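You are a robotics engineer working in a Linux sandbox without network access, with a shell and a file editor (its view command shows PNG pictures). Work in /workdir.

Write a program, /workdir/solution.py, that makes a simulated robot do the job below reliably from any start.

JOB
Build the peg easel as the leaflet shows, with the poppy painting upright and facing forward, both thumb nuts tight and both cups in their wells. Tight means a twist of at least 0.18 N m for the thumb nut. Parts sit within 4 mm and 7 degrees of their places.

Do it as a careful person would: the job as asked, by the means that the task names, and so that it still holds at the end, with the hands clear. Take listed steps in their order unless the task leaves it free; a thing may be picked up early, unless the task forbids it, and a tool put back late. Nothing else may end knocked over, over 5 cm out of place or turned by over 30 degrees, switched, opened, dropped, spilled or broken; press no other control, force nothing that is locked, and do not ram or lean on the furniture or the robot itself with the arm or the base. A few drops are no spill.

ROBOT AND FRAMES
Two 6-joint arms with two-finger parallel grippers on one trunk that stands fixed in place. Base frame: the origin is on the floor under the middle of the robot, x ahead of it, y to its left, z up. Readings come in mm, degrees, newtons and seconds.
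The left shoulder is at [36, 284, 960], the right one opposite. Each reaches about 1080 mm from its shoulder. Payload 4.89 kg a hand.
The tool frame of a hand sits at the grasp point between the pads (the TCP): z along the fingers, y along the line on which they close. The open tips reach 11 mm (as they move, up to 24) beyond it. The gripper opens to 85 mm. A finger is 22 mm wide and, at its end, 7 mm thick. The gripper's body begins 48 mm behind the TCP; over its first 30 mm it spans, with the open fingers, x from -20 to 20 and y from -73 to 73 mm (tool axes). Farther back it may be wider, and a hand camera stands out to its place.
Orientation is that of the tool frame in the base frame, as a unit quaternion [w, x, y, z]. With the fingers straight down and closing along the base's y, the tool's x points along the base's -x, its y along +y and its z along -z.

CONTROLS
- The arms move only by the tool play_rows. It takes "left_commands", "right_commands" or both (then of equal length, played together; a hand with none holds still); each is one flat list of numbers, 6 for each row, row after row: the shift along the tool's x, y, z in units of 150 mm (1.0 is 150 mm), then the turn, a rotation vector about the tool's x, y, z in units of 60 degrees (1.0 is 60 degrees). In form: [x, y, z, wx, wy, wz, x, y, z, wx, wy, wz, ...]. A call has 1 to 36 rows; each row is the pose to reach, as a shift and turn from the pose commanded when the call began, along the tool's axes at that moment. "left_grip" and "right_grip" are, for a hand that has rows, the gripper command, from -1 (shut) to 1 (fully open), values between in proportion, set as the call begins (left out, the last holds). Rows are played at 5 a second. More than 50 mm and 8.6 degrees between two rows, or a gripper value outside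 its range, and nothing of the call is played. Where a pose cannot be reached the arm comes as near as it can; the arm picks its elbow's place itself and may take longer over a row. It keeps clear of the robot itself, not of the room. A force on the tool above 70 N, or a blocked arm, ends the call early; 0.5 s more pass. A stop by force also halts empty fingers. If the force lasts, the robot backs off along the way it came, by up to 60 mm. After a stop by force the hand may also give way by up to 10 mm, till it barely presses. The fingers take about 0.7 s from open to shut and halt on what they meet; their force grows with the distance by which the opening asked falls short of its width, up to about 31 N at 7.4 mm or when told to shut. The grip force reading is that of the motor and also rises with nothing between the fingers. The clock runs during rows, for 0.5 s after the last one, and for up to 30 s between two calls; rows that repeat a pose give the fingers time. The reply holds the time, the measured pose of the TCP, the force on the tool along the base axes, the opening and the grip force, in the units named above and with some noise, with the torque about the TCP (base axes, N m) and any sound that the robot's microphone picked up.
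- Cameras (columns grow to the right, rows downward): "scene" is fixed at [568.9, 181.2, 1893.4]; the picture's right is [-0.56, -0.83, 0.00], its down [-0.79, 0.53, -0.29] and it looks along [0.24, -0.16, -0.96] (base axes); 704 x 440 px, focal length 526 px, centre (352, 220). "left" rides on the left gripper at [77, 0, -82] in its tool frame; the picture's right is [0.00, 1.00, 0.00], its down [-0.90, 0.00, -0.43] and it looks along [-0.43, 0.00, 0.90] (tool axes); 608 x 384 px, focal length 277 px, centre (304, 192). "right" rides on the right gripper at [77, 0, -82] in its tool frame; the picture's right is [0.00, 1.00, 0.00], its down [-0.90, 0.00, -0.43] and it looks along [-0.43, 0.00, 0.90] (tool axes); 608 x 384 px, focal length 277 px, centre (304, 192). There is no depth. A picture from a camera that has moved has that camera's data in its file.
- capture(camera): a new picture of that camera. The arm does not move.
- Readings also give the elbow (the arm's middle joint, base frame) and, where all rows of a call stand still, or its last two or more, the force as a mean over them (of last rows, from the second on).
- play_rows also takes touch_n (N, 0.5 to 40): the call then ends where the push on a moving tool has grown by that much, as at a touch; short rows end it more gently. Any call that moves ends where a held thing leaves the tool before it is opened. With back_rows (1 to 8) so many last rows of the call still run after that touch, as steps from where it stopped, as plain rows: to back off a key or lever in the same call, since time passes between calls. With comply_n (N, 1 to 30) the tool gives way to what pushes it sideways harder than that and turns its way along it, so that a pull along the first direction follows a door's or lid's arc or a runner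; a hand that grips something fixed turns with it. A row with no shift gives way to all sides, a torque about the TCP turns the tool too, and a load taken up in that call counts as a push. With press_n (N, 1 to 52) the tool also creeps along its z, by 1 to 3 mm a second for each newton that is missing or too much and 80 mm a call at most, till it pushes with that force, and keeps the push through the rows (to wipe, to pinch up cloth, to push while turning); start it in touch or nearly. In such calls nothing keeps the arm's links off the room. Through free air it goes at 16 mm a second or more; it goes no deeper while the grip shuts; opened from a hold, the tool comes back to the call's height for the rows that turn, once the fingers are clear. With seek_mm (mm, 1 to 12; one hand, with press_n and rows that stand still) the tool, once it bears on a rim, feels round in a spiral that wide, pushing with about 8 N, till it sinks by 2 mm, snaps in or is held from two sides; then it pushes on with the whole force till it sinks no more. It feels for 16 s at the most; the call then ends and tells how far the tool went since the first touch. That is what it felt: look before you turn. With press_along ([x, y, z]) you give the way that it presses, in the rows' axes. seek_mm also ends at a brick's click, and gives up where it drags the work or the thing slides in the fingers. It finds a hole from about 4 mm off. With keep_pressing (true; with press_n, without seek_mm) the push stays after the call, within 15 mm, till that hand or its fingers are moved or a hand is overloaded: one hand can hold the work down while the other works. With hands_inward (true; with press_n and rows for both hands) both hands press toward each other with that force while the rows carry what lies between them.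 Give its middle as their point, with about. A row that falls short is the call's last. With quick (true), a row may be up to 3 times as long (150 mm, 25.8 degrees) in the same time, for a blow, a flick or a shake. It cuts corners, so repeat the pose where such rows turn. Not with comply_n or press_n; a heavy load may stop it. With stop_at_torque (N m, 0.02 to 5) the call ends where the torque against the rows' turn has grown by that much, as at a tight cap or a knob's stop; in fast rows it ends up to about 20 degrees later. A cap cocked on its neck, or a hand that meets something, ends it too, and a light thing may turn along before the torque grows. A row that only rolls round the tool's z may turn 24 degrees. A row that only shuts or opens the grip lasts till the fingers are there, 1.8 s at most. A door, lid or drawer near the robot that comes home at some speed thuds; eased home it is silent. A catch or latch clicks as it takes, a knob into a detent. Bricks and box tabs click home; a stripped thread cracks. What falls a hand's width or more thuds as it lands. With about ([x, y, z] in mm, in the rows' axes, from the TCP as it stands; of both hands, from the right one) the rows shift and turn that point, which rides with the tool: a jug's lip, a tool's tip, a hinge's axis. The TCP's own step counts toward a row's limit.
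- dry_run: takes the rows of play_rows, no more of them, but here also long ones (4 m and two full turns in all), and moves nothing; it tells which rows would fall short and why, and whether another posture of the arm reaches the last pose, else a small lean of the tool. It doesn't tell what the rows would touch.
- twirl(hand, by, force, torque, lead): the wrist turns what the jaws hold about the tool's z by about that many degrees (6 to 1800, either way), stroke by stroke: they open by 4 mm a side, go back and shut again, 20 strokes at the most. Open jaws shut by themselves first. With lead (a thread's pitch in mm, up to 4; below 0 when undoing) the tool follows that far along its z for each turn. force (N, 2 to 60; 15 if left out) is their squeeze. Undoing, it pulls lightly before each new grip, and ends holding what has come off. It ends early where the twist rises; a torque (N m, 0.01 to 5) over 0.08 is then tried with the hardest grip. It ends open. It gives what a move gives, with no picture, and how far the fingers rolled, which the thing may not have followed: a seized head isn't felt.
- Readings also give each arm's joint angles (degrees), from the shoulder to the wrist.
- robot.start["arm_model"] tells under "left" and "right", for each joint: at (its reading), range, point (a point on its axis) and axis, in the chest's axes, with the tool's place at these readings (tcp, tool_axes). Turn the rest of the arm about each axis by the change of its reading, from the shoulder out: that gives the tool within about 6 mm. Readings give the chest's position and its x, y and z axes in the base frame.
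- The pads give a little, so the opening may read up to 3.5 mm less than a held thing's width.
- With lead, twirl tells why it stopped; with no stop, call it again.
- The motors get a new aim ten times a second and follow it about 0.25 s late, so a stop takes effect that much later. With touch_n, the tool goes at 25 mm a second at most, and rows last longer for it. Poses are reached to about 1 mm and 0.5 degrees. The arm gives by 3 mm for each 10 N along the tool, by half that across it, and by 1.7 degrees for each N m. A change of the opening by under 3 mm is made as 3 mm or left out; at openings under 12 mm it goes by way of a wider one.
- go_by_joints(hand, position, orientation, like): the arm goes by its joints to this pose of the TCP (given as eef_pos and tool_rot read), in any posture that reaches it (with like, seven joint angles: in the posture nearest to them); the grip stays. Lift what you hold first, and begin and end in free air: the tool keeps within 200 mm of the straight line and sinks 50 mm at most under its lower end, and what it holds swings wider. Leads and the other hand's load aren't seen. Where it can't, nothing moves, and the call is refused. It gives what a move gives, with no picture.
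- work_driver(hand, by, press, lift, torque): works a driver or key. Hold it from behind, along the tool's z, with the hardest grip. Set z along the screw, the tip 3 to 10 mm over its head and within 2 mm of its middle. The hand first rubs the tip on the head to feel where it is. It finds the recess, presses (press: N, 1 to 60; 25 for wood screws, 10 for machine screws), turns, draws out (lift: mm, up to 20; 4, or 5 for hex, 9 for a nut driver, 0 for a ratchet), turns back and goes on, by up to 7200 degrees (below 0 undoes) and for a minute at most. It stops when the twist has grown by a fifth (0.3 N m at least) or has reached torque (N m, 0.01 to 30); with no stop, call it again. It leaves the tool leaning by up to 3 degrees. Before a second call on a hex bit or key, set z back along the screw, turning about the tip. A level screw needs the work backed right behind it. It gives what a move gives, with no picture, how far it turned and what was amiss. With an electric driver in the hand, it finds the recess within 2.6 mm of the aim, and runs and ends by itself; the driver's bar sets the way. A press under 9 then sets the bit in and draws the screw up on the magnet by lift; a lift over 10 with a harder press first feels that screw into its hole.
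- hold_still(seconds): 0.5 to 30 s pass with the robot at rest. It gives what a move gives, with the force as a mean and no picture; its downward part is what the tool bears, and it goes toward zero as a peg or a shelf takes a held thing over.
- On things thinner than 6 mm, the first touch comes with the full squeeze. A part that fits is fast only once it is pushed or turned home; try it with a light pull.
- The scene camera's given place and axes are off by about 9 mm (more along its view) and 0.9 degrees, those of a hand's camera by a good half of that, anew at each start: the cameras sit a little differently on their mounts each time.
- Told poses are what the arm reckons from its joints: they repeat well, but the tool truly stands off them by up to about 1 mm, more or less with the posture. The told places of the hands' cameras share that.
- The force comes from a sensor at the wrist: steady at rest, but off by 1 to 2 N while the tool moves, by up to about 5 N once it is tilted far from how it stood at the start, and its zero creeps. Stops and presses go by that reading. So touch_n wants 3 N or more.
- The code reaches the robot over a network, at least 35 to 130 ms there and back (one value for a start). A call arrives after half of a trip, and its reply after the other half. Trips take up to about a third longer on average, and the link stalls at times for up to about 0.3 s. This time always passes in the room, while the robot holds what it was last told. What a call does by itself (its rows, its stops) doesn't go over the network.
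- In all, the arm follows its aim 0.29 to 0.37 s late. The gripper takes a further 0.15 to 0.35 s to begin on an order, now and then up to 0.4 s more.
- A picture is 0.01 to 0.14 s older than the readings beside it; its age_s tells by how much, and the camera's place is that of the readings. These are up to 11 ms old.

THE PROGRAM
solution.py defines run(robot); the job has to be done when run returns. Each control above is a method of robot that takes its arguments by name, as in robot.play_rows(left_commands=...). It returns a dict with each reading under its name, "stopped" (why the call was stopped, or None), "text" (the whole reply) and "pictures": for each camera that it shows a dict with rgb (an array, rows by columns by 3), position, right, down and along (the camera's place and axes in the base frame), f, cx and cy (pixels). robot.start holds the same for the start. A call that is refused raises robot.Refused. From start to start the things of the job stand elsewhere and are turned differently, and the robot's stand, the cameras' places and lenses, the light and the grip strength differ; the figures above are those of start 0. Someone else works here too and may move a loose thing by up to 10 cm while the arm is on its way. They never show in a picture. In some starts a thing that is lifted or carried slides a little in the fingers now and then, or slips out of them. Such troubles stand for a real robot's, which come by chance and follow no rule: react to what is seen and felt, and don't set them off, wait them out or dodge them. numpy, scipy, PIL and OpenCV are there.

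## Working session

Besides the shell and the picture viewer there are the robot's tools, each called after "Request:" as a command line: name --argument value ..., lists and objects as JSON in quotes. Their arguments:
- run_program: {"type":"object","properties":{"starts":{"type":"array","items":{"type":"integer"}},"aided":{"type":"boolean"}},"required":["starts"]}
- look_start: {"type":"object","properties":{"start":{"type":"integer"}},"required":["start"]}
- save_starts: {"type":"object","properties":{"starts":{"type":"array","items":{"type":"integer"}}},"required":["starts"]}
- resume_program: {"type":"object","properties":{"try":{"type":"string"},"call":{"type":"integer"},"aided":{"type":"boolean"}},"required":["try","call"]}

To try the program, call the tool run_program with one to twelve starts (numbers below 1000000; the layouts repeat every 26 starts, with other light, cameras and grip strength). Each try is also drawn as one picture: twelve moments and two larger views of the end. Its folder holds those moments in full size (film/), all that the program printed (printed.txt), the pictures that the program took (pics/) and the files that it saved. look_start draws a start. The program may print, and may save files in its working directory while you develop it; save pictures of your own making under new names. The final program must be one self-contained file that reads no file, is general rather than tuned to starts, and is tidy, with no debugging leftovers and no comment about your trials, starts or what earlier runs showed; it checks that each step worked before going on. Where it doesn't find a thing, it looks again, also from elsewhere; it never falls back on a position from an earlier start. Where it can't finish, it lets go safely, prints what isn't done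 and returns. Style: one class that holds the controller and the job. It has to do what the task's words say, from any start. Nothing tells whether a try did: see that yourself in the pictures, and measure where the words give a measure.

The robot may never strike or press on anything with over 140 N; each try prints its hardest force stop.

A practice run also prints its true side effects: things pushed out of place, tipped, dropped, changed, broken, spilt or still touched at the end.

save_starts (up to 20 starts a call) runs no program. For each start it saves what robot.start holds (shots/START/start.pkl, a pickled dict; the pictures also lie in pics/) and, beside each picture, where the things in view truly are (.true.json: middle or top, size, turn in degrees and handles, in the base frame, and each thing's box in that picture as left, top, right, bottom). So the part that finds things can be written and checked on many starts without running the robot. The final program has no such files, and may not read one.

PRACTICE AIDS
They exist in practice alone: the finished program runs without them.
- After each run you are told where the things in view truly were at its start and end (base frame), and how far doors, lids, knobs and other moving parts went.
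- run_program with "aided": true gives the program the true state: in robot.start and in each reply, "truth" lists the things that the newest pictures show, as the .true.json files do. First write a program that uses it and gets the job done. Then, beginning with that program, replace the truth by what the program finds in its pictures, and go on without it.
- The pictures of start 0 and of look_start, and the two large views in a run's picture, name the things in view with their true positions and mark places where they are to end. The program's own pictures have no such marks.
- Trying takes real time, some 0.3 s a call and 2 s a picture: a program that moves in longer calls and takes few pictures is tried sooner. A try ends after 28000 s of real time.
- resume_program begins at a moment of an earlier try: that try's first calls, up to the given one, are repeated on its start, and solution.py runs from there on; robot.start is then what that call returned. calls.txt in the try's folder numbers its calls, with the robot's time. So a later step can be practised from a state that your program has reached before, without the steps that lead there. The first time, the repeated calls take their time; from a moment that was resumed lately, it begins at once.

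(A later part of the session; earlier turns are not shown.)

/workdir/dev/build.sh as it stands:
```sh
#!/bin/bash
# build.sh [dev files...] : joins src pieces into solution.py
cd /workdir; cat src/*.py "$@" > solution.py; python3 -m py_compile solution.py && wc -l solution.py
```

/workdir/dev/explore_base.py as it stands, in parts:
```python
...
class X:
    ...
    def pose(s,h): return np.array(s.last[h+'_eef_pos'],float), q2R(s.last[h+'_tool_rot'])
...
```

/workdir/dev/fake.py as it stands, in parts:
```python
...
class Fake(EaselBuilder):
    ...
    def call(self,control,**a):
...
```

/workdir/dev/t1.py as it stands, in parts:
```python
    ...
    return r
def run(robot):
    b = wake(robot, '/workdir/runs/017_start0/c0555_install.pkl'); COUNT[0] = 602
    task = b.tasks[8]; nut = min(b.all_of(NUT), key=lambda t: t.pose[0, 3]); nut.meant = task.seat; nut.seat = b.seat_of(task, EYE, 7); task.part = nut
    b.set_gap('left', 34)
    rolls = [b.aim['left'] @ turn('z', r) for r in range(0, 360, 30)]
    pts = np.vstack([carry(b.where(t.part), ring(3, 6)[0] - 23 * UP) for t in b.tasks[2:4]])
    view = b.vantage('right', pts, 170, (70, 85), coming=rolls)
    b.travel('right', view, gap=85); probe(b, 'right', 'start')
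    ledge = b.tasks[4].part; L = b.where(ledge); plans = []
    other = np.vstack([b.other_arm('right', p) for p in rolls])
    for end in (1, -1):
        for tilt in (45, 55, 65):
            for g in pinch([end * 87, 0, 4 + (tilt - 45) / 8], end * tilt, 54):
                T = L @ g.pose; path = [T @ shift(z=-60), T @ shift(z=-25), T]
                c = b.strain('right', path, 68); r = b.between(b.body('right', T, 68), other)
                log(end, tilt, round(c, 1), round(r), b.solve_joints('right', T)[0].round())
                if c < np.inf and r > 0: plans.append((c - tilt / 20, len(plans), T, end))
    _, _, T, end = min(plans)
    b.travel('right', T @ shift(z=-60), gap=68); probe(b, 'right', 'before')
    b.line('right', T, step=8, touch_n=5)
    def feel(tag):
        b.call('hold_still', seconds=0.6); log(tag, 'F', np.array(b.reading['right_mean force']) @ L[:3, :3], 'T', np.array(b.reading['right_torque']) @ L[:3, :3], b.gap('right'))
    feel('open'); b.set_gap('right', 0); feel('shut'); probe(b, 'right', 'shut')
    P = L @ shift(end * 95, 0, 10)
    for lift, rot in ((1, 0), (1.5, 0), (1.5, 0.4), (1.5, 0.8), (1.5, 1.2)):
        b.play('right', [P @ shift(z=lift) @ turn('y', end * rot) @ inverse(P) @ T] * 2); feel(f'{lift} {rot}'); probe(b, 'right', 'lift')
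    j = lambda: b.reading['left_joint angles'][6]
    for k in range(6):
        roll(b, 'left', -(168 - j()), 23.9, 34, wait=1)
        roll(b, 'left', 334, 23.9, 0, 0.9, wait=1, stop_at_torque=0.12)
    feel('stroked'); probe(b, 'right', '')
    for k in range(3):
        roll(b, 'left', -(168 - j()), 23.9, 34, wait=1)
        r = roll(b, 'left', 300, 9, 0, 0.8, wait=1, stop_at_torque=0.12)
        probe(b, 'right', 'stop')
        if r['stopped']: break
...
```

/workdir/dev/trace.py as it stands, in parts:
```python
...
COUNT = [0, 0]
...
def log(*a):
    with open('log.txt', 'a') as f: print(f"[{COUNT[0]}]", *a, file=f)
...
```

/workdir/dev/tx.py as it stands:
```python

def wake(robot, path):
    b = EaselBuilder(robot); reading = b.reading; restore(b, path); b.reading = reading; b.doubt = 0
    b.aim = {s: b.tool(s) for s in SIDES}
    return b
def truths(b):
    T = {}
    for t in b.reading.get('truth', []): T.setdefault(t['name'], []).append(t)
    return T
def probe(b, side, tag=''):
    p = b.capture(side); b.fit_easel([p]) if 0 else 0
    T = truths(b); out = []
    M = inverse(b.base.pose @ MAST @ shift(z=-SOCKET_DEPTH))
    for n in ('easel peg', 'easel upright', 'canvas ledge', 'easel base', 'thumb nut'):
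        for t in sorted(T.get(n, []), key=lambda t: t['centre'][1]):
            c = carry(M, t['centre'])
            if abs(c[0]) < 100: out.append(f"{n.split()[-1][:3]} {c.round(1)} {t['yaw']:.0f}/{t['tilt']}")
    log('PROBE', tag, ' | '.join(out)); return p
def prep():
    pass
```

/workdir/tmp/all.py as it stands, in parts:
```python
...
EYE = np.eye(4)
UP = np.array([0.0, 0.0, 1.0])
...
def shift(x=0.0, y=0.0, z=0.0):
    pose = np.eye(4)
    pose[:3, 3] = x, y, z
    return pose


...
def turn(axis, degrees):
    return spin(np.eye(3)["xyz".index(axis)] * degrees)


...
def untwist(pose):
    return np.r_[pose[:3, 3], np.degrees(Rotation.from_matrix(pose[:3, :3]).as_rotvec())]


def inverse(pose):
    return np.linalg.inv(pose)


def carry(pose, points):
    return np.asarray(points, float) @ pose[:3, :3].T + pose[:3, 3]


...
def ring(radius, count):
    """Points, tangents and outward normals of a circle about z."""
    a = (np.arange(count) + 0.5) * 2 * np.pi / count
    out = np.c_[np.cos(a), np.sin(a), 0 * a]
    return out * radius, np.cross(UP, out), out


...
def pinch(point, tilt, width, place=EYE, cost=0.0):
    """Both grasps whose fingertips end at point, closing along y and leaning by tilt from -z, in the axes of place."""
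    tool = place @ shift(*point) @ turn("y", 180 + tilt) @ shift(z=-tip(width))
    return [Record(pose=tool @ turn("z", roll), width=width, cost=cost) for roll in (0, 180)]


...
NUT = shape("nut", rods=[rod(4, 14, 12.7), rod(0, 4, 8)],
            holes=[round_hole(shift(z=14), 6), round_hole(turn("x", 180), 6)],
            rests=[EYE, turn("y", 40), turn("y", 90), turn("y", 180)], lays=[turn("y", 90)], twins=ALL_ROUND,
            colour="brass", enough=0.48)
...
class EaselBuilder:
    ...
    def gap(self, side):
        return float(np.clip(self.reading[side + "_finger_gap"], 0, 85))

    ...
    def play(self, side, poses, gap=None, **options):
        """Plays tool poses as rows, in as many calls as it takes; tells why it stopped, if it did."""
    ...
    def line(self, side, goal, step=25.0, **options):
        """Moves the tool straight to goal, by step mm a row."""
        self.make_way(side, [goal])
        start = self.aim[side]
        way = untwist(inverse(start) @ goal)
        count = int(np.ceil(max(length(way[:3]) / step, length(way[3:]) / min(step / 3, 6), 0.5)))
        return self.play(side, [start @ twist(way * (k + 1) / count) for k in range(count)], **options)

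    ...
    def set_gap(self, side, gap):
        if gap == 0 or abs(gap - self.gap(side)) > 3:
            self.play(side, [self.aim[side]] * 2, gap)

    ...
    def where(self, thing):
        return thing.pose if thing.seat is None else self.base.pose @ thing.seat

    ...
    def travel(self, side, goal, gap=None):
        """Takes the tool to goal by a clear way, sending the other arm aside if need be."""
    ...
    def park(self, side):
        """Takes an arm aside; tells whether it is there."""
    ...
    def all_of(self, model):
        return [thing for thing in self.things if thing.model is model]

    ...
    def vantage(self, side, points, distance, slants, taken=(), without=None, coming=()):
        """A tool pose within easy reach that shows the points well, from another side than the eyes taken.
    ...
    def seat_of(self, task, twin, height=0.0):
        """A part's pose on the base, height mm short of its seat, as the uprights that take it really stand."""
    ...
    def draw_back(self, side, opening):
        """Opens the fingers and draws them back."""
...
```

```bash
cd /workdir; cat runs/022_start0/log.txt | grep -v "^\[[0-9]*\]     [lr] " | sed 's/| upr.*| led/| led/' | cut -c1-260
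```

```text
[607] PROBE start peg [-60.5  -3.7  55.9] -122/82 | peg [59.5 -4.3 55.8] 121/82 | led [-0.5 -9.3 78.3] 90/12 | bas [-0.5 -8.9  8.8] 90/0 | nut [-61.6   1.  269.6] -45/12
[607] 1 45 inf -8 [ 37.  84.   0.  58. 129. -40.]
[607] 1 45 inf -8 [ 37.  84.   0.  58. 129. 140.]
[607] 1 55 inf 13 [ 38.  85.   0.  47. 134. -31.]
[607] 1 55 inf 13 [ 38.  85.   0.  47. 134. 149.]
[607] 1 65 inf 32 [ 39.  86.   0.  35. 138. -21.]
[607] 1 65 inf 32 [ 39.  86.   0.  35. 138. 159.]
[607] -1 45 1.5 79 [  0.  44.  89. 144.  45. -89.]
[607] -1 45 inf 47 [  0.  44.  89. 144.  45.  91.]
[607] -1 55 1.5 98 [ -2.  47.  90. 143.  35. -93.]
[607] -1 55 1.4 63 [ -2.  47.  90. 143.  35.  87.]
[607] -1 65 1.5 119 [ -4.  50.  89. 140.  25. -99.]
[607] -1 65 1.4 85 [ -4.  50.  89. 140.  25.  81.]
[611] PROBE before upr [-60.6   0.8 135.6] 90/12 | led [-0.5 -9.3 78.3] 90/12 | bas [-0.5 -8.9  8.8] 90/0 | nut [-61.6   1.  269.6] -45/12
[613] open F [-4.16 -0.47 -1.38] T [ 0.03 -0.46  0.16] 68.3
[615] shut F [-3.88  0.21 -1.27] T [ 0.05 -0.42  0.23] 54.5
[616] PROBE shut upr [-60.6  -0.1 135.4] 90/12 | led [  0.5 -10.3  78.1] 90/11 | bas [-0.5 -8.9  8.8] 90/0 | nut [-59.6  -0.9 269.2] -45/12
[618] 1 0 F [-4.99  0.31 -1.41] T [ 0.05 -0.48  0.33] 54.5
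[619] PROBE lift upr [-59.6   0.8 135.6] 90/12 | led [  0.5 -10.3  78.1] 90/10 | bas [-0.5 -8.9  8.8] 90/0 | nut [-58.6   1.  269.6] -45/12
[621] 1.5 0 F [-4.17 -0.05 -1.93] T [ 0.03 -0.56  0.21] 54.5
[622] PROBE lift upr [-59.6   0.8 135.6] 90/12 | led [  0.5 -10.3  78.1] 90/10 | bas [-0.5 -8.9  8.8] 90/0 | nut [-58.6   0.  269.4] -45/12
[624] 1.5 0.4 F [-3.5  -0.37 -2.3 ] T [ 0.03 -0.36  0.19] 54.1
[625] PROBE lift upr [-59.6  -0.1 135.4] 90/12 | led [  0.5 -11.5  78.8] 90/10 | bas [-0.5 -8.9  8.8] 90/0 | nut [-58.6  -0.9 269.2] -45/12
[627] 1.5 0.8 F [-4.61 -1.03 -2.19] T [ 0.04 -0.18  0.12] 54.1
[628] PROBE lift upr [-59.6   0.8 135.6] 90/12 | led [  0.5 -10.3  78.1] 90/10 | bas [-0.5 -8.9  8.8] 90/0 | nut [-58.6   1.  269.6] -45/12
[630] 1.5 1.2 F [-3.45 -0.63 -2.48] T [ 0.04 -0.12  0.14] 54.1
[631] PROBE lift upr [-59.6  -0.1 135.4] 90/12 | led [  0.5 -10.5  79. ] 90/10 | bas [-0.5 -8.9  8.8] 90/0 | nut [-58.6   0.  269.4] -45/12
[632] roll -231 11 {} sink 0.0 took 3.0 j 168.0 F [ 0.9 -1.   0.5] Tz 0.002 gap 34.3 0.1 [ 709.9  -68.  1042.5] 
[633] roll 334 15 {'stop_at_torque': 0.12} sink 0.9 took 5.3 j -166.3 F [ 3.1 -0.1  0.2] Tz -0.029 gap 25.7 31.4 [ 709.8  -67.7 1040.7] 
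[634] roll -334 15 {} sink 0.0 took 4.0 j 168.4 F [ 0.3 -0.6  0.4] Tz -0.005 gap 34.3 0.1 [ 709.5  -67.8 1041.5] 
[635] roll 334 15 {'stop_at_torque': 0.12} sink 0.9 took 5.3 j -165.9 F [1.7 0.1 0.6] Tz -0.025 gap 25.7 30.1 [ 710.2  -66.9 1039.5] 
[636] roll -334 15 {} sink 0.0 took 4.1 j 168.1 F [ 1.  -1.2  0.2] Tz -0.001 gap 34.3 0.0 [ 709.3  -67.6 1040.8] 
[637] roll 334 15 {'stop_at_torque': 0.12} sink 0.9 took 5.3 j -166.0 F [1.6 0.1 0.8] Tz -0.006 gap 25.7 30.7 [ 710.3  -67.5 1039.2] 
[638] roll -334 15 {} sink 0.0 took 4.4 j 167.9 F [ 1.  -0.9  0.5] Tz 0.006 gap 34.3 0.1 [ 710.3  -68.  1040. ] 
[639] roll 334 15 {'stop_at_torque': 0.12} sink 0.9 took 6.5 j -165.9 F [2.9 0.  0.1] Tz 0.009 gap 25.7 31.2 [ 710.1  -67.8 1038.5] 
[640] roll -334 15 {} sink 0.0 took 4.1 j 168.0 F [ 0.7 -1.   0.8] Tz -0.007 gap 34.3 0.1 [ 709.8  -68.2 1040.2] 
[641] roll 334 15 {'stop_at_torque': 0.12} sink 0.9 took 6.4 j -165.8 F [ 2.  -0.3  0.7] Tz -0.025 gap 25.7 30.7 [ 710.3  -67.8 1039. ] 
[642] roll -334 15 {} sink 0.0 took 3.9 j 168.0 F [ 1.  -1.4 -0.1] Tz -0.007 gap 34.6 0.1 [ 710.5  -68.1 1039. ] 
[643] roll 334 15 {'stop_at_torque': 0.12} sink 0.9 took 6.9 j -165.9 F [2.  0.4 3.1] Tz 0.024 gap 25.7 30.7 [ 710.4  -68.  1038.3] 
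[644] stroked F [-4.39  0.73 -3.07] T [ 0.05 -0.24  0.25] 54.1
[645] PROBE  upr [-60.6   0.8 135.6] 90/12 | led [  0.5 -10.5  79. ] 90/10 | bas [ 0.5 -8.9  8.8] 90/0 | nut [-61.6   2.3 263.7] 121/12
[646] roll -334 15 {} sink 0.0 took 4.1 j 167.8 F [ 1.1 -1.2  0.7] Tz 0.002 gap 34.6 0.0 [ 710.9  -68.3 1037.8] 
[647] roll 300 35 {'stop_at_torque': 0.12} sink 0.8 took 7.6 j -2.8 F [ 2.2 -0.4  0.4] Tz 0.177 gap 25.7 30.7 [ 711.2  -67.4 1036.5] stopped in row 22 (left hand): the torque grew by the amount
[648] PROBE stop upr [-60.6  -0.1 135.4] 91/12 | led [  0.5 -10.5  79. ] 90/10 | bas [ 0.5 -8.9  8.8] 90/0 | nut [-61.6   0.3 263.3] -46/12
[649] roll 3 1 {} sink 0.0 took 0.9 j -5.1 F [1.8 0.6 0.7] Tz -0.161 gap 25.7 31.0 [ 711.1  -67.4 1036.4] 
[650] roll 3 1 {} sink 0.0 took 0.9 j -8.2 F [ 1.5 -0.1  0.8] Tz -0.213 gap 25.7 30.5 [ 711.2  -67.2 1036.3] 
[651] roll 3 1 {} sink 0.0 took 0.8 j -10.9 F [2.4 0.5 0.6] Tz -0.258 gap 25.7 31.1 [ 710.9  -67.5 1036.2] 
[652] roll 3 1 {} sink 0.0 took 0.9 j -13.9 F [1.8 0.4 0.9] Tz -0.291 gap 25.7 30.8 [ 711.1  -67.2 1036.2] 
[653] roll 3 1 {} sink 0.0 took 0.8 j -16.8 F [2.5 1.2 0.4] Tz -0.328 gap 25.7 30.4 [ 711.1  -67.6 1036.1] 
[654] roll 3 1 {} sink 0.0 took 1.0 j -19.9 F [2.2 0.6 0.4] Tz -0.323 gap 25.7 30.7 [ 711.2  -67.2 1036. ] 
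[655] roll 3 1 {} sink 0.0 took 0.8 j -22.7 F [2.6 0.9 0.5] Tz -0.276 gap 26.1 30.8 [ 711.1  -67.4 1035.5] 
[656] roll 3 1 {} sink 0.0 took 0.9 j -26.0 F [2.9 1.5 0.3] Tz -0.244 gap 26.1 30.9 [ 711.1  -67.4 1035.2] 
[657] roll 3 1 {} sink 0.0 took 0.8 j -29.1 F [2.5 0.6 0.2] Tz -0.197 gap 26.1 30.9 [ 711.5  -67.3 1035.1] 
[658] roll 3 1 {} sink 0.0 took 0.9 j -32.3 F [ 3.2 -0.2  0.3] Tz -0.15 gap 26.1 30.4 [ 710.8  -67.4 1035. ] 
[659] roll 3 1 {} sink 0.0 took 0.8 j -35.2 F [ 2.5 -0.1  0.8] Tz -0.09 gap 26.1 30.4 [ 711.2  -67.4 1035.1] 
[660] roll 3 1 {} sink 0.0 took 0.9 j -38.6 F [ 2.9 -0.6  0.5] Tz -0.075 gap 25.7 30.7 [ 710.8  -67.7 1035.2] 
[661] tight F [-3.8   1.5  -1.97] T [ 0.03 -0.34  0.19] 54.1
[662] PROBE end upr [-60.6   0.8 135.6] 90/12 | led [  0.5 -10.5  79. ] 90/10 | bas [ 0.5 -8.9  8.8] 90/0 | nut [-61.6   1.3 263.5] -57/12
[663] roll 0 4 {} sink 0.0 took 1.9 j -38.6 F [ 1.2 -1.   0.3] Tz -0.003 gap 34.3 0.0 [ 711.   -67.7 1036.5] 
[665] wait F [-3.25 -0.32 -2.08] T [ 0.04 -0.3   0.2 ] 54.1
[666] PROBE wait upr [-60.6   0.8 135.6] 90/12 | led [  0.5 -10.5  79. ] 90/10 | bas [ 0.5 -8.9  8.8] 90/0 | nut [-60.6   0.3 263.3] -57/12
[668] wait F [-3.24 -0.26 -2.09] T [ 0.04 -0.32  0.2 ] 54.1
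[669] PROBE wait upr [-60.6   0.8 135.6] 90/12 | led [  0.5 -10.5  79. ] 90/10 | bas [ 0.5 -8.9  8.8] 90/0 | nut [-60.6   0.3 263.3] -57/12
[671] wait F [-3.34 -0.29 -2.22] T [ 0.04 -0.31  0.21] 54.1
[672] PROBE wait upr [-60.6   0.8 135.6] 90/12 | led [  0.5 -10.5  79. ] 90/10 | bas [ 0.5 -8.9  8.8] 90/0 | nut [-60.6   0.3 263.3] -57/12
[679] PROBE end peg [-59.5  -4.7  55.7] -118/82 | peg [59.5 -5.5 56.6] 117/82 | led [  0.5 -10.3  78.1] 90/12 | bas [ 0.5 -8.9  8.8] 90/0 | nut [-60.6   0.3 263.3] -57/12
```

```bash
cd /workdir; python3 - <<'E'
s=open('dev/t1.py').read()
s=s[:s.index('def run(robot)')]+'''def run(robot):
    b = wake(robot, '/workdir/runs/017_start0/c0555_install.pkl'); COUNT[0] = 602
    task = b.tasks[8]; nut = min(b.all_of(NUT), key=lambda t: t.pose[0, 3]); nut.meant = task.seat; nut.seat = b.seat_of(task, EYE, 7); task.part = nut
    for k in range(3): b.call('hold_still', seconds=30)
    b.draw_back('left', 36); b.park('right')
    ledge = b.tasks[4].part; L = b.base.pose @ b.seat_of(b.tasks[4], EYE); end = -1
    log(untwist(inverse(L) @ b.where(ledge)))
    T = L @ pinch([end * 87, 0, 5], end * 55, 54)[0].pose
    pts = np.vstack([carry(b.where(t.part), ring(3, 6)[0] - 23 * UP) for t in b.tasks[2:4]])
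    view = b.vantage('left', pts, 170, (70, 85), coming=[T, T @ shift(z=-60)])
    b.travel('left', view, gap=85); probe(b, 'left', 'start')
    b.travel('right', T @ shift(z=-60), gap=68)
    b.line('right', T, step=8, touch_n=5)
    def feel(tag):
        b.call('hold_still', seconds=0.6); log(tag, 'F', np.array(b.reading['right_mean force']) @ L[:3, :3], 'T', np.array(b.reading['right_torque']) @ L[:3, :3], b.gap('right'))
    feel('open'); b.set_gap('right', 0); feel('shut'); probe(b, 'left', 'shut')
    P = L @ shift(end * 95, 0, 10)
    U = P @ shift(z=2.5) @ turn('y', end * 0.4) @ inverse(P) @ T
    b.play('right', [U] * 2); feel('up'); probe(b, 'left', 'lift')
    for k in range(3):
        b.call('hold_still', seconds=30); feel('wait'); probe(b, 'left', 'wait')
    for name, d in (('y', L[:3, 1]), ('x', L[:3, 0])):
        for k in range(2):
            for j in range(3): b.play('right', [shift(*d * a) @ U for a in (1.2, 1.2, -1.2, -1.2) * 8 + (0, 0)])
            feel('wiggle'); probe(b, 'left', 'wiggle ' + name)
    b.play('right', [T] * 2, 68); b.line('right', T @ shift(z=-60), step=12)
    probe(b, 'left', 'end')
'''
open('dev/t1.py','w').write(s)
E
dev/build.sh dev/trace.py dev/tx.py dev/t1.py; cat dev/fake.py
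```

```text
2175 solution.py
# kinematic stand-in: no vision, no physics; checks row limits, reach and clearance of everything that is played
exec(open('/workdir/dev/lib.py').read())
def layout(s):
    T=truth(s%26); g=lambda n:[t for t in T if n in t['name'] and 'board' not in t['name']]
    at=lambda m,t,R: shift(*t['centre'])@turn('z',t['yaw'])@R@shift(*-m.middle)
    out=[(BASE,shift(*g('base')[0]['centre'][:2],740)@turn('z',g('base')[0]['yaw']))]
    u=max(g('easel upright'),key=lambda t:t['centre'][1]); L=shift(*u['centre'][:2],740)@turn('z',u['yaw']+90)@shift(-3,40)
    p=g('poppy')[0]; R=shift(*p['centre'][:2],740)@turn('z',p['yaw']+180)@shift(0,95)
    out+=[(BOARD,L),(BOARD,R),(BLOCK,L@shift(80,90,6)),(PAINTING,at(PAINTING,p,EYE)),(RACK,at(PAINTING,p,EYE))]
    out+=[(UPRIGHT,at(UPRIGHT,t,turn('x',-90))) for t in g('easel upright')]
    def edge_tilt(t):
        c=np.array(t['centre']); best=None
        for B in (L,R):
            q=carry(inverse(B),c)
            for k,h in ((0,150),(1,130)):
                d=abs(abs(q[k])-h)+max(abs(q[1-k])-280+h,0)
                if best is None or d<best[0]: best=(d,B[:3,k]*np.sign(q[k]))
        return spin(np.cross(UP,best[1])*t['tilt'])
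    for m,n in ((LEDGE,'ledge'),(HOLDER,'holder'),(RAIL,'rail'),(CUP,'cup')):
        out+=[(m,shift(*t['centre'])@edge_tilt(t)@turn('z',t['yaw'])@shift(*-m.middle)) for t in g(n)]
    out+=[(PEG,at(PEG,t,turn('x',t['tilt']))) for t in g('peg')]+[(NUT,at(NUT,t,turn('x',t['tilt']))) for t in g('nut')]
    x=(L[0,3]+R[0,3])/2
    return out,min((610,660,710),key=lambda n:abs(n+200-x)),x+170
class Pk(pickle.Pickler):
    def persistent_id(self,o): return next((m.name for m in MODELS.values() if m is o),None)
def resume(s,k):
    b=Fake(s); vars(b).update(Un(open(f'/workdir/tmp/f{s}_{k}.pkl','rb')).load()); b.t0=time.time(); return b,b.tasks[k]
class Fake(EaselBuilder):
    verbose=True; views=None
    def __init__(self,s):
        super().__init__(types.SimpleNamespace(start=pickle.load(open(f'/workdir/shots/{s%26}/start.pkl','rb'))))
        self.s=s; self.n=self.pics=self.rows=0; self.notes=[]; self.w=0; self.true_aim=dict(self.aim); self.t0=time.time(); self.target=None; self.off=0; self.hi=0
    def note(self,*a):
        self.notes.append(' '.join(map(str,a)))
        if self.verbose: print(f'  [{self.n} {time.time()-self.t0:.0f}s]',*a,flush=True)
    def take_stock(self):
        T,self.table.near,self.table.far=layout(self.s); self.things=[self.new_thing(m,p) for m,p in T]; self.base=self.things[0]
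    def call(self,control,**a):
        self.n+=1; reply={'stopped':None,'text':''}
        if control=='twirl':
            for t in self.all_of(NUT):
                if t.seat is not None: t.seat=t.meant
            self.put(a['hand'],self.aim[a['hand']]@shift(z=0)); return {'stopped':'twist','fingers rolled':10}
        for side in SIDES:
            if side+'_commands' in a:
                rows=np.reshape(a[side+'_commands'],(-1,6))*[150,150,150,60,60,60]; poses=[self.true_aim[side]]+[self.true_aim[side]@twist(r) for r in rows]; self.rows+=len(rows)
                st=np.array([apart(p,q) for p,q in zip(poses,poses[1:])]).max(0)
                if st[0]>50 or st[1]>8.6: self.note('!ROW',st)
                j,sp=self.solve_joints(side,poses[1:])
                if sp.min()<-3: self.note('!REACH',side,sp.min().round(),j[np.argmin(sp)].round(),poses[-1][:3,3])
                if side+'_grip' in a: self.reading[side+'_finger_gap']=(a[side+'_grip']+1)*42.5 or self.w
                h=self.held[side]; other=self.other_arm(side); skip=[self.target]+(self.family(h) if h else [])
                for p in poses[1:]:
                    B=self.body(side,p,self.gap(side)); r=self.room(B,skip); o=self.between(self.body(side,p,self.gap(side),self.load(side)),other)
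                    if r<-1 or o<0: self.note('!HIT',side,round(r,1),round(o,1),why(self,side,[p,p],self.gap(side),skip),sys._getframe(3).f_code.co_name); break
                    if h:
                        c=carry(p@h.grip,h.model.middle); self.off+=c[0]<self.table.near+10; self.hi+=1
                self.put(side,poses[-1])
        for side,thing in self.held.items():
            if thing: thing.pose=self.tool(side)@thing.grip
        return reply
    def put(self,side,p):
        self.true_aim[side]=p; self.reading[side+'_eef_pos']=p[:3,3]; self.reading[side+'_tool_rot']=np.roll(Rotation.from_matrix(p[:3,:3]).as_quat(),1)
    def capture(self,side):
        self.n+=1; self.pics+=1; o=OTHER[side]
        return Record(side=side,rgb=np.zeros((384,608,3),np.uint8),f=277,gap=self.gap(side),layers={},centre=np.array([304,192.]),told=self.aim[side]@LENS,error=EYE,tools=dict(self.aim),other=self.body(o,self.aim[o],self.gap(o)))
    def fit(self,*a,**k): pass
    def likeness(self,*a): return .9
    def agreement(self,*a,**k): return .9,100
    def fit_seat(self,*a): return .9
    def fit_grip(self,*a): return .9
    def grasp(self,t,plan,pics):
        self.w=plan.grasp.width; self.target=t
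        self.note('grasp',plan.side,t.model.name,round(plan.cost,1),'open',plan.opening,'z',plan.grasp.pose[:3,2],'DETOUR'*hasattr(plan,'place'),len(pics)); super().grasp(t,plan,pics)
    def advance(self,side,task,height,force,step=3):
        super().advance(side,task,max(height,self.stop_short(task,self.held[side].grip,self.held[side].width)),force,step)
    def watch(self,side,task,earlier=()):
        r=super().watch(side,task,earlier)
        if not r: self.note('?no watch',task.model.name)
        return r
    def observe(self,side,earlier=(),afresh=True):
        P=super().observe(side,earlier,afresh); task=self.now
        m=np.vstack([carry(self.held[side].pose,ring(15,8)[0]+q-d*UP) for q in task.mouths for d in task.depths])
        if self.views is not None and afresh: self.views.append([render(self,p) for p in P[:2]])
        self.seen.append([f"{self.in_sight(p,m).mean():.1f}@{length(p.told[:3,3]-m.mean(0)):.0f}" for p in P if p.side!=side]); return P
    def install(self,task):
        self.now=task; self.seen=[]; self.snap(); n,p,r=self.n,self.pics,self.rows; self.off=self.hi=0; super().install(task)
        self.note('done',task.model.name,'calls',self.n-n,'pics',self.pics-p,'rows',self.rows-r,'held',self.hi,'off',self.off,self.seen[:3])
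    def snap(self):
        k=sum(t.done for t in self.tasks)
        with open(f'/workdir/tmp/f{self.s}_{k}.pkl','wb') as f: Pk(f).dump({k:v for k,v in vars(self).items() if k not in('robot','views')})
    def route(self,side,goal,*a,**k):
        t=time.time(); r=super().route(side,goal,*a,**k)
        if time.time()-t>2.5: self.note('?slow route',side,r is not None,f'{time.time()-t:.0f}s',self.aim[side][:3,3].round(),goal[:3,3].round(),goal[:3,2],sys._getframe(1).f_code.co_name,[round(self.free_room(side,p,self.other_arm(side))) for p in (self.aim[side],goal)])
        return r
    def recover(self,*a,**k): self.note('!RECOVER'); super().recover(*a,**k)
    def move_base(self,*a): super().move_base(*a); self.note('base at',self.base.pose[:2,3],round(yaw_of(self.base.pose)),'near',self.table.near)
def render(b,p,scale=1):
    o=np.full((384,608,3),255,np.uint8); o[b.layer(p,'fingers')>0]=90
    u,d=project(p,p.told,p.other[:,:3])
    for (x,y),z,r in zip(u,d,p.other[:,3]):
        if z>r+5 and abs(x)<3000 and abs(y)<3000: cv2.circle(o,(int(x),int(y)),int(r*p.f/z),(170,170,220),1)
    for t in b.things:
        pose=b.pose_in(p,t); P=carry(pose,outline(t.model,carry(inverse(pose),p.told[:3,3]),p.f)[0]); P=P[b.in_sight(p,P,t)]
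        for x,y in project(p,p.told,P)[0]: cv2.circle(o,(int(x),int(y)),1,(255,0,0) if any(t is h for h in b.held.values()) else (0,0,0),-1)
    return o
if __name__=='__main__':
    S=[int(a) for a in sys.argv[1:]]
    for s in S:
        b=Fake(s); b.verbose=len(S)==1; print('start',s); b.run()
        print('  calls',b.n,'pics',b.pics,'rows',b.rows,f'{time.time()-b.t0:.0f}s',*['\n     '+n for n in b.notes if n[0] in '!?' or 'DETOUR' in n][:12],flush=True)
```

Request:
resume_program --try "017_start0" --call 602 --aided true

```text
start 0: the program ran to its end; ended at 1393 s after 54 calls; force stops 0; side effects: none; picture: runs/023_start0/film.png
truly, at the start (base frame, mm): easel base middle [813.0, -14.0, 770.0], turned 0.0 degrees; easel upright middle [863.0, 205.0, 754.0], turned -90.0 degrees; easel peg middle [776.0, 379.0, 762.0], turned 1.0 degrees; dipper cup middle [703.0, 284.0, 759.0], turned 102.0 degrees; easel upright middle [863.0, 149.0, 754.0], turned -90.0 degrees; easel peg middle [819.0, 416.0, 748.0], turned 96.0 degrees; dipper cup middle [699.0, -348.0, 759.0], turned 149.0 degrees; canvas ledge middle [861.0, -203.0, 760.0], turned -1.0 degrees; poppy field painting middle [857.0, -387.0, 811.0], turned 179.0 degrees; top canvas holder middle [904.0, -294.0, 757.0], turned -1.0 degrees; head rail middle [900.0, 265.0, 754.0], turned 0.0 degrees; thumb nut middle [947.0, 404.0, 747.0], turned 102.0 degrees; thumb nut middle [882.0, 384.0, 747.0], turned 45.0 degrees; upright parts board middle [860.0, 245.0, 758.0], turned -90.0 degrees; ledge parts board middle [859.0, -292.0, 753.0], turned -91.0 degrees
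truly, at the end (base frame, mm): easel base middle [778.0, -8.0, 770.0], turned 90.0 degrees; easel upright middle [743.0, 52.0, 892.0], turned 90.0 degrees; easel peg middle [771.0, 52.0, 816.0], turned 113.0 degrees; dipper cup middle [703.0, 284.0, 759.0], turned 102.0 degrees; easel upright middle [742.0, -68.0, 892.0], turned 90.0 degrees; easel peg middle [767.0, -67.0, 816.0], turned -115.0 degrees; dipper cup middle [699.0, -348.0, 759.0], turned 149.0 degrees; canvas ledge middle [765.0, -7.0, 838.0], turned 90.0 degrees; poppy field painting middle [755.0, -7.0, 908.0], turned 90.0 degrees; top canvas holder middle [736.0, -8.0, 972.0], turned 90.0 degrees; head rail middle [717.0, -8.0, 1002.0], turned -90.0 degrees; thumb nut middle [947.0, 404.0, 747.0], turned 102.0 degrees; thumb nut middle [714.0, -68.0, 1023.0], turned -45.0 degrees; ledge parts board middle [859.0, -292.0, 753.0], turned -91.0 degrees; upright parts board middle [860.0, 245.0, 758.0], turned -90.0 degrees
```

```bash
cd /workdir; cat runs/023_start0/log.txt | grep -v "^\[[0-9]*\]     [lr] " | sed 's/| upr.*| led/| led/' | cut -c1-260
```

```text
[608] [-0.81  0.1  -0.22  2.62 -0.05  0.17]
[613] PROBE start peg [-60.5  -8.8  55.9] -118/82 | peg [58.5 -8.5 56. ] 118/82 | led [-0.5 -9.3 78.3] 90/12 | bas [-0.5 -8.9  8.8] 90/0 | nut [-61.6   1.  269.6] -45/12
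[618] open F [-2.5  -1.29 -0.67] T [ 0.13 -0.31  0.26] 68.3
[620] shut F [-2.55 -1.14 -0.49] T [ 0.12 -0.31  0.25] 54.1
[621] PROBE shut peg [-60.5  -8.8  55.9] -119/83 | peg [59.5 -8.5 56. ] 119/82 | led [ -0.5 -10.3  78.1] 90/12 | bas [-0.5 -8.9  8.8] 90/0 | nut [-60.6   1.  269.6] -45/12
[623] up F [-2.95  0.58 -3.92] T [ 0.06 -0.03  0.21] 54.1
[624] PROBE lift peg [-60.5  -8.8  55.9] -117/82 | peg [59.5 -8.5 56. ] 122/82 | led [  0.5 -10.3  78.1] 90/12 | bas [-0.5 -8.9  8.8] 90/0 | nut [-60.6   1.  269.6] -45/12
[626] wait F [-2.99  0.51 -3.33] T [ 0.05 -0.13  0.2 ] 54.1
[627] PROBE wait peg [-59.5  -8.8  55.9] -117/82 | peg [59.5 -9.4 55.7] 121/82 | led [  0.5 -10.3  78.1] 90/12 | bas [-0.5 -8.9  8.8] 90/0 | nut [-59.6   1.  269.6] -45/12
[629] wait F [-2.99  0.44 -3.05] T [ 0.07 -0.14  0.22] 54.1
[630] PROBE wait peg [-59.5  -7.8  56.1] -117/82 | peg [59.5 -9.4 55.7] 120/82 | led [  0.5 -10.3  78.1] 90/12 | bas [-0.5 -8.9  8.8] 90/0 | nut [-59.6   1.  269.6] -45/12
[632] wait F [-2.94  0.28 -2.84] T [ 0.07 -0.16  0.22] 54.1
[633] PROBE wait peg [-59.5  -7.8  56.1] -117/81 | peg [59.5 -9.4 55.7] 119/82 | led [  0.5 -10.3  78.1] 90/12 | bas [-0.5 -8.9  8.8] 90/0 | nut [-59.6   1.  269.6] -45/12
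[637] wiggle F [-3.8   1.73 -2.92] T [ 0.   -0.17  0.17] 54.1
[638] PROBE wiggle y peg [-59.5  -7.8  56.1] -116/82 | peg [59.5 -9.4 55.7] 119/82 | led [  0.5 -10.3  78.1] 90/12 | bas [-0.5 -8.9  8.8] 90/0 | nut [-59.6   0.  269.4] -45/12
[642] wiggle F [-2.6  -0.14 -2.59] T [ 0.07 -0.22  0.16] 54.1
[643] PROBE wiggle y peg [-59.5  -7.8  56.1] -117/81 | peg [ 58.5 -10.4  55.5] 118/83 | led [  0.5 -10.3  78.1] 90/12 | bas [-0.5 -8.9  8.8] 90/0 | nut [-60.6   1.  269.6] -45/12
[647] wiggle F [-2.6  -0.37 -2.92] T [ 0.05 -0.1   0.1 ] 54.1
[648] PROBE wiggle x peg [-59.5  -7.8  56.1] -117/81 | peg [ 59.5 -10.4  55.5] 118/83 | led [  0.5 -10.3  78.1] 90/12 | bas [-0.5 -8.9  8.8] 90/0 | nut [-59.6   1.  269.6] -45/12
[652] wiggle F [-3.06 -0.19 -2.9 ] T [ 0.02 -0.13  0.12] 54.1
[653] PROBE wiggle x peg [-59.5  -7.8  56.1] -117/81 | peg [ 59.5 -11.4  55.3] 116/83 | led [  0.5 -10.3  78.1] 90/12 | bas [-0.5 -8.9  8.8] 90/0 | nut [-59.6   1.  269.6] -45/12
[656] PROBE end peg [-59.5  -7.8  56.1] -115/82 | peg [ 59.5 -11.4  55.3] 113/83 | led [  0.5 -10.3  78.1] 90/12 | bas [-0.5 -8.9  8.8] 90/0 | nut [-60.6   1.  269.6] -45/12
```

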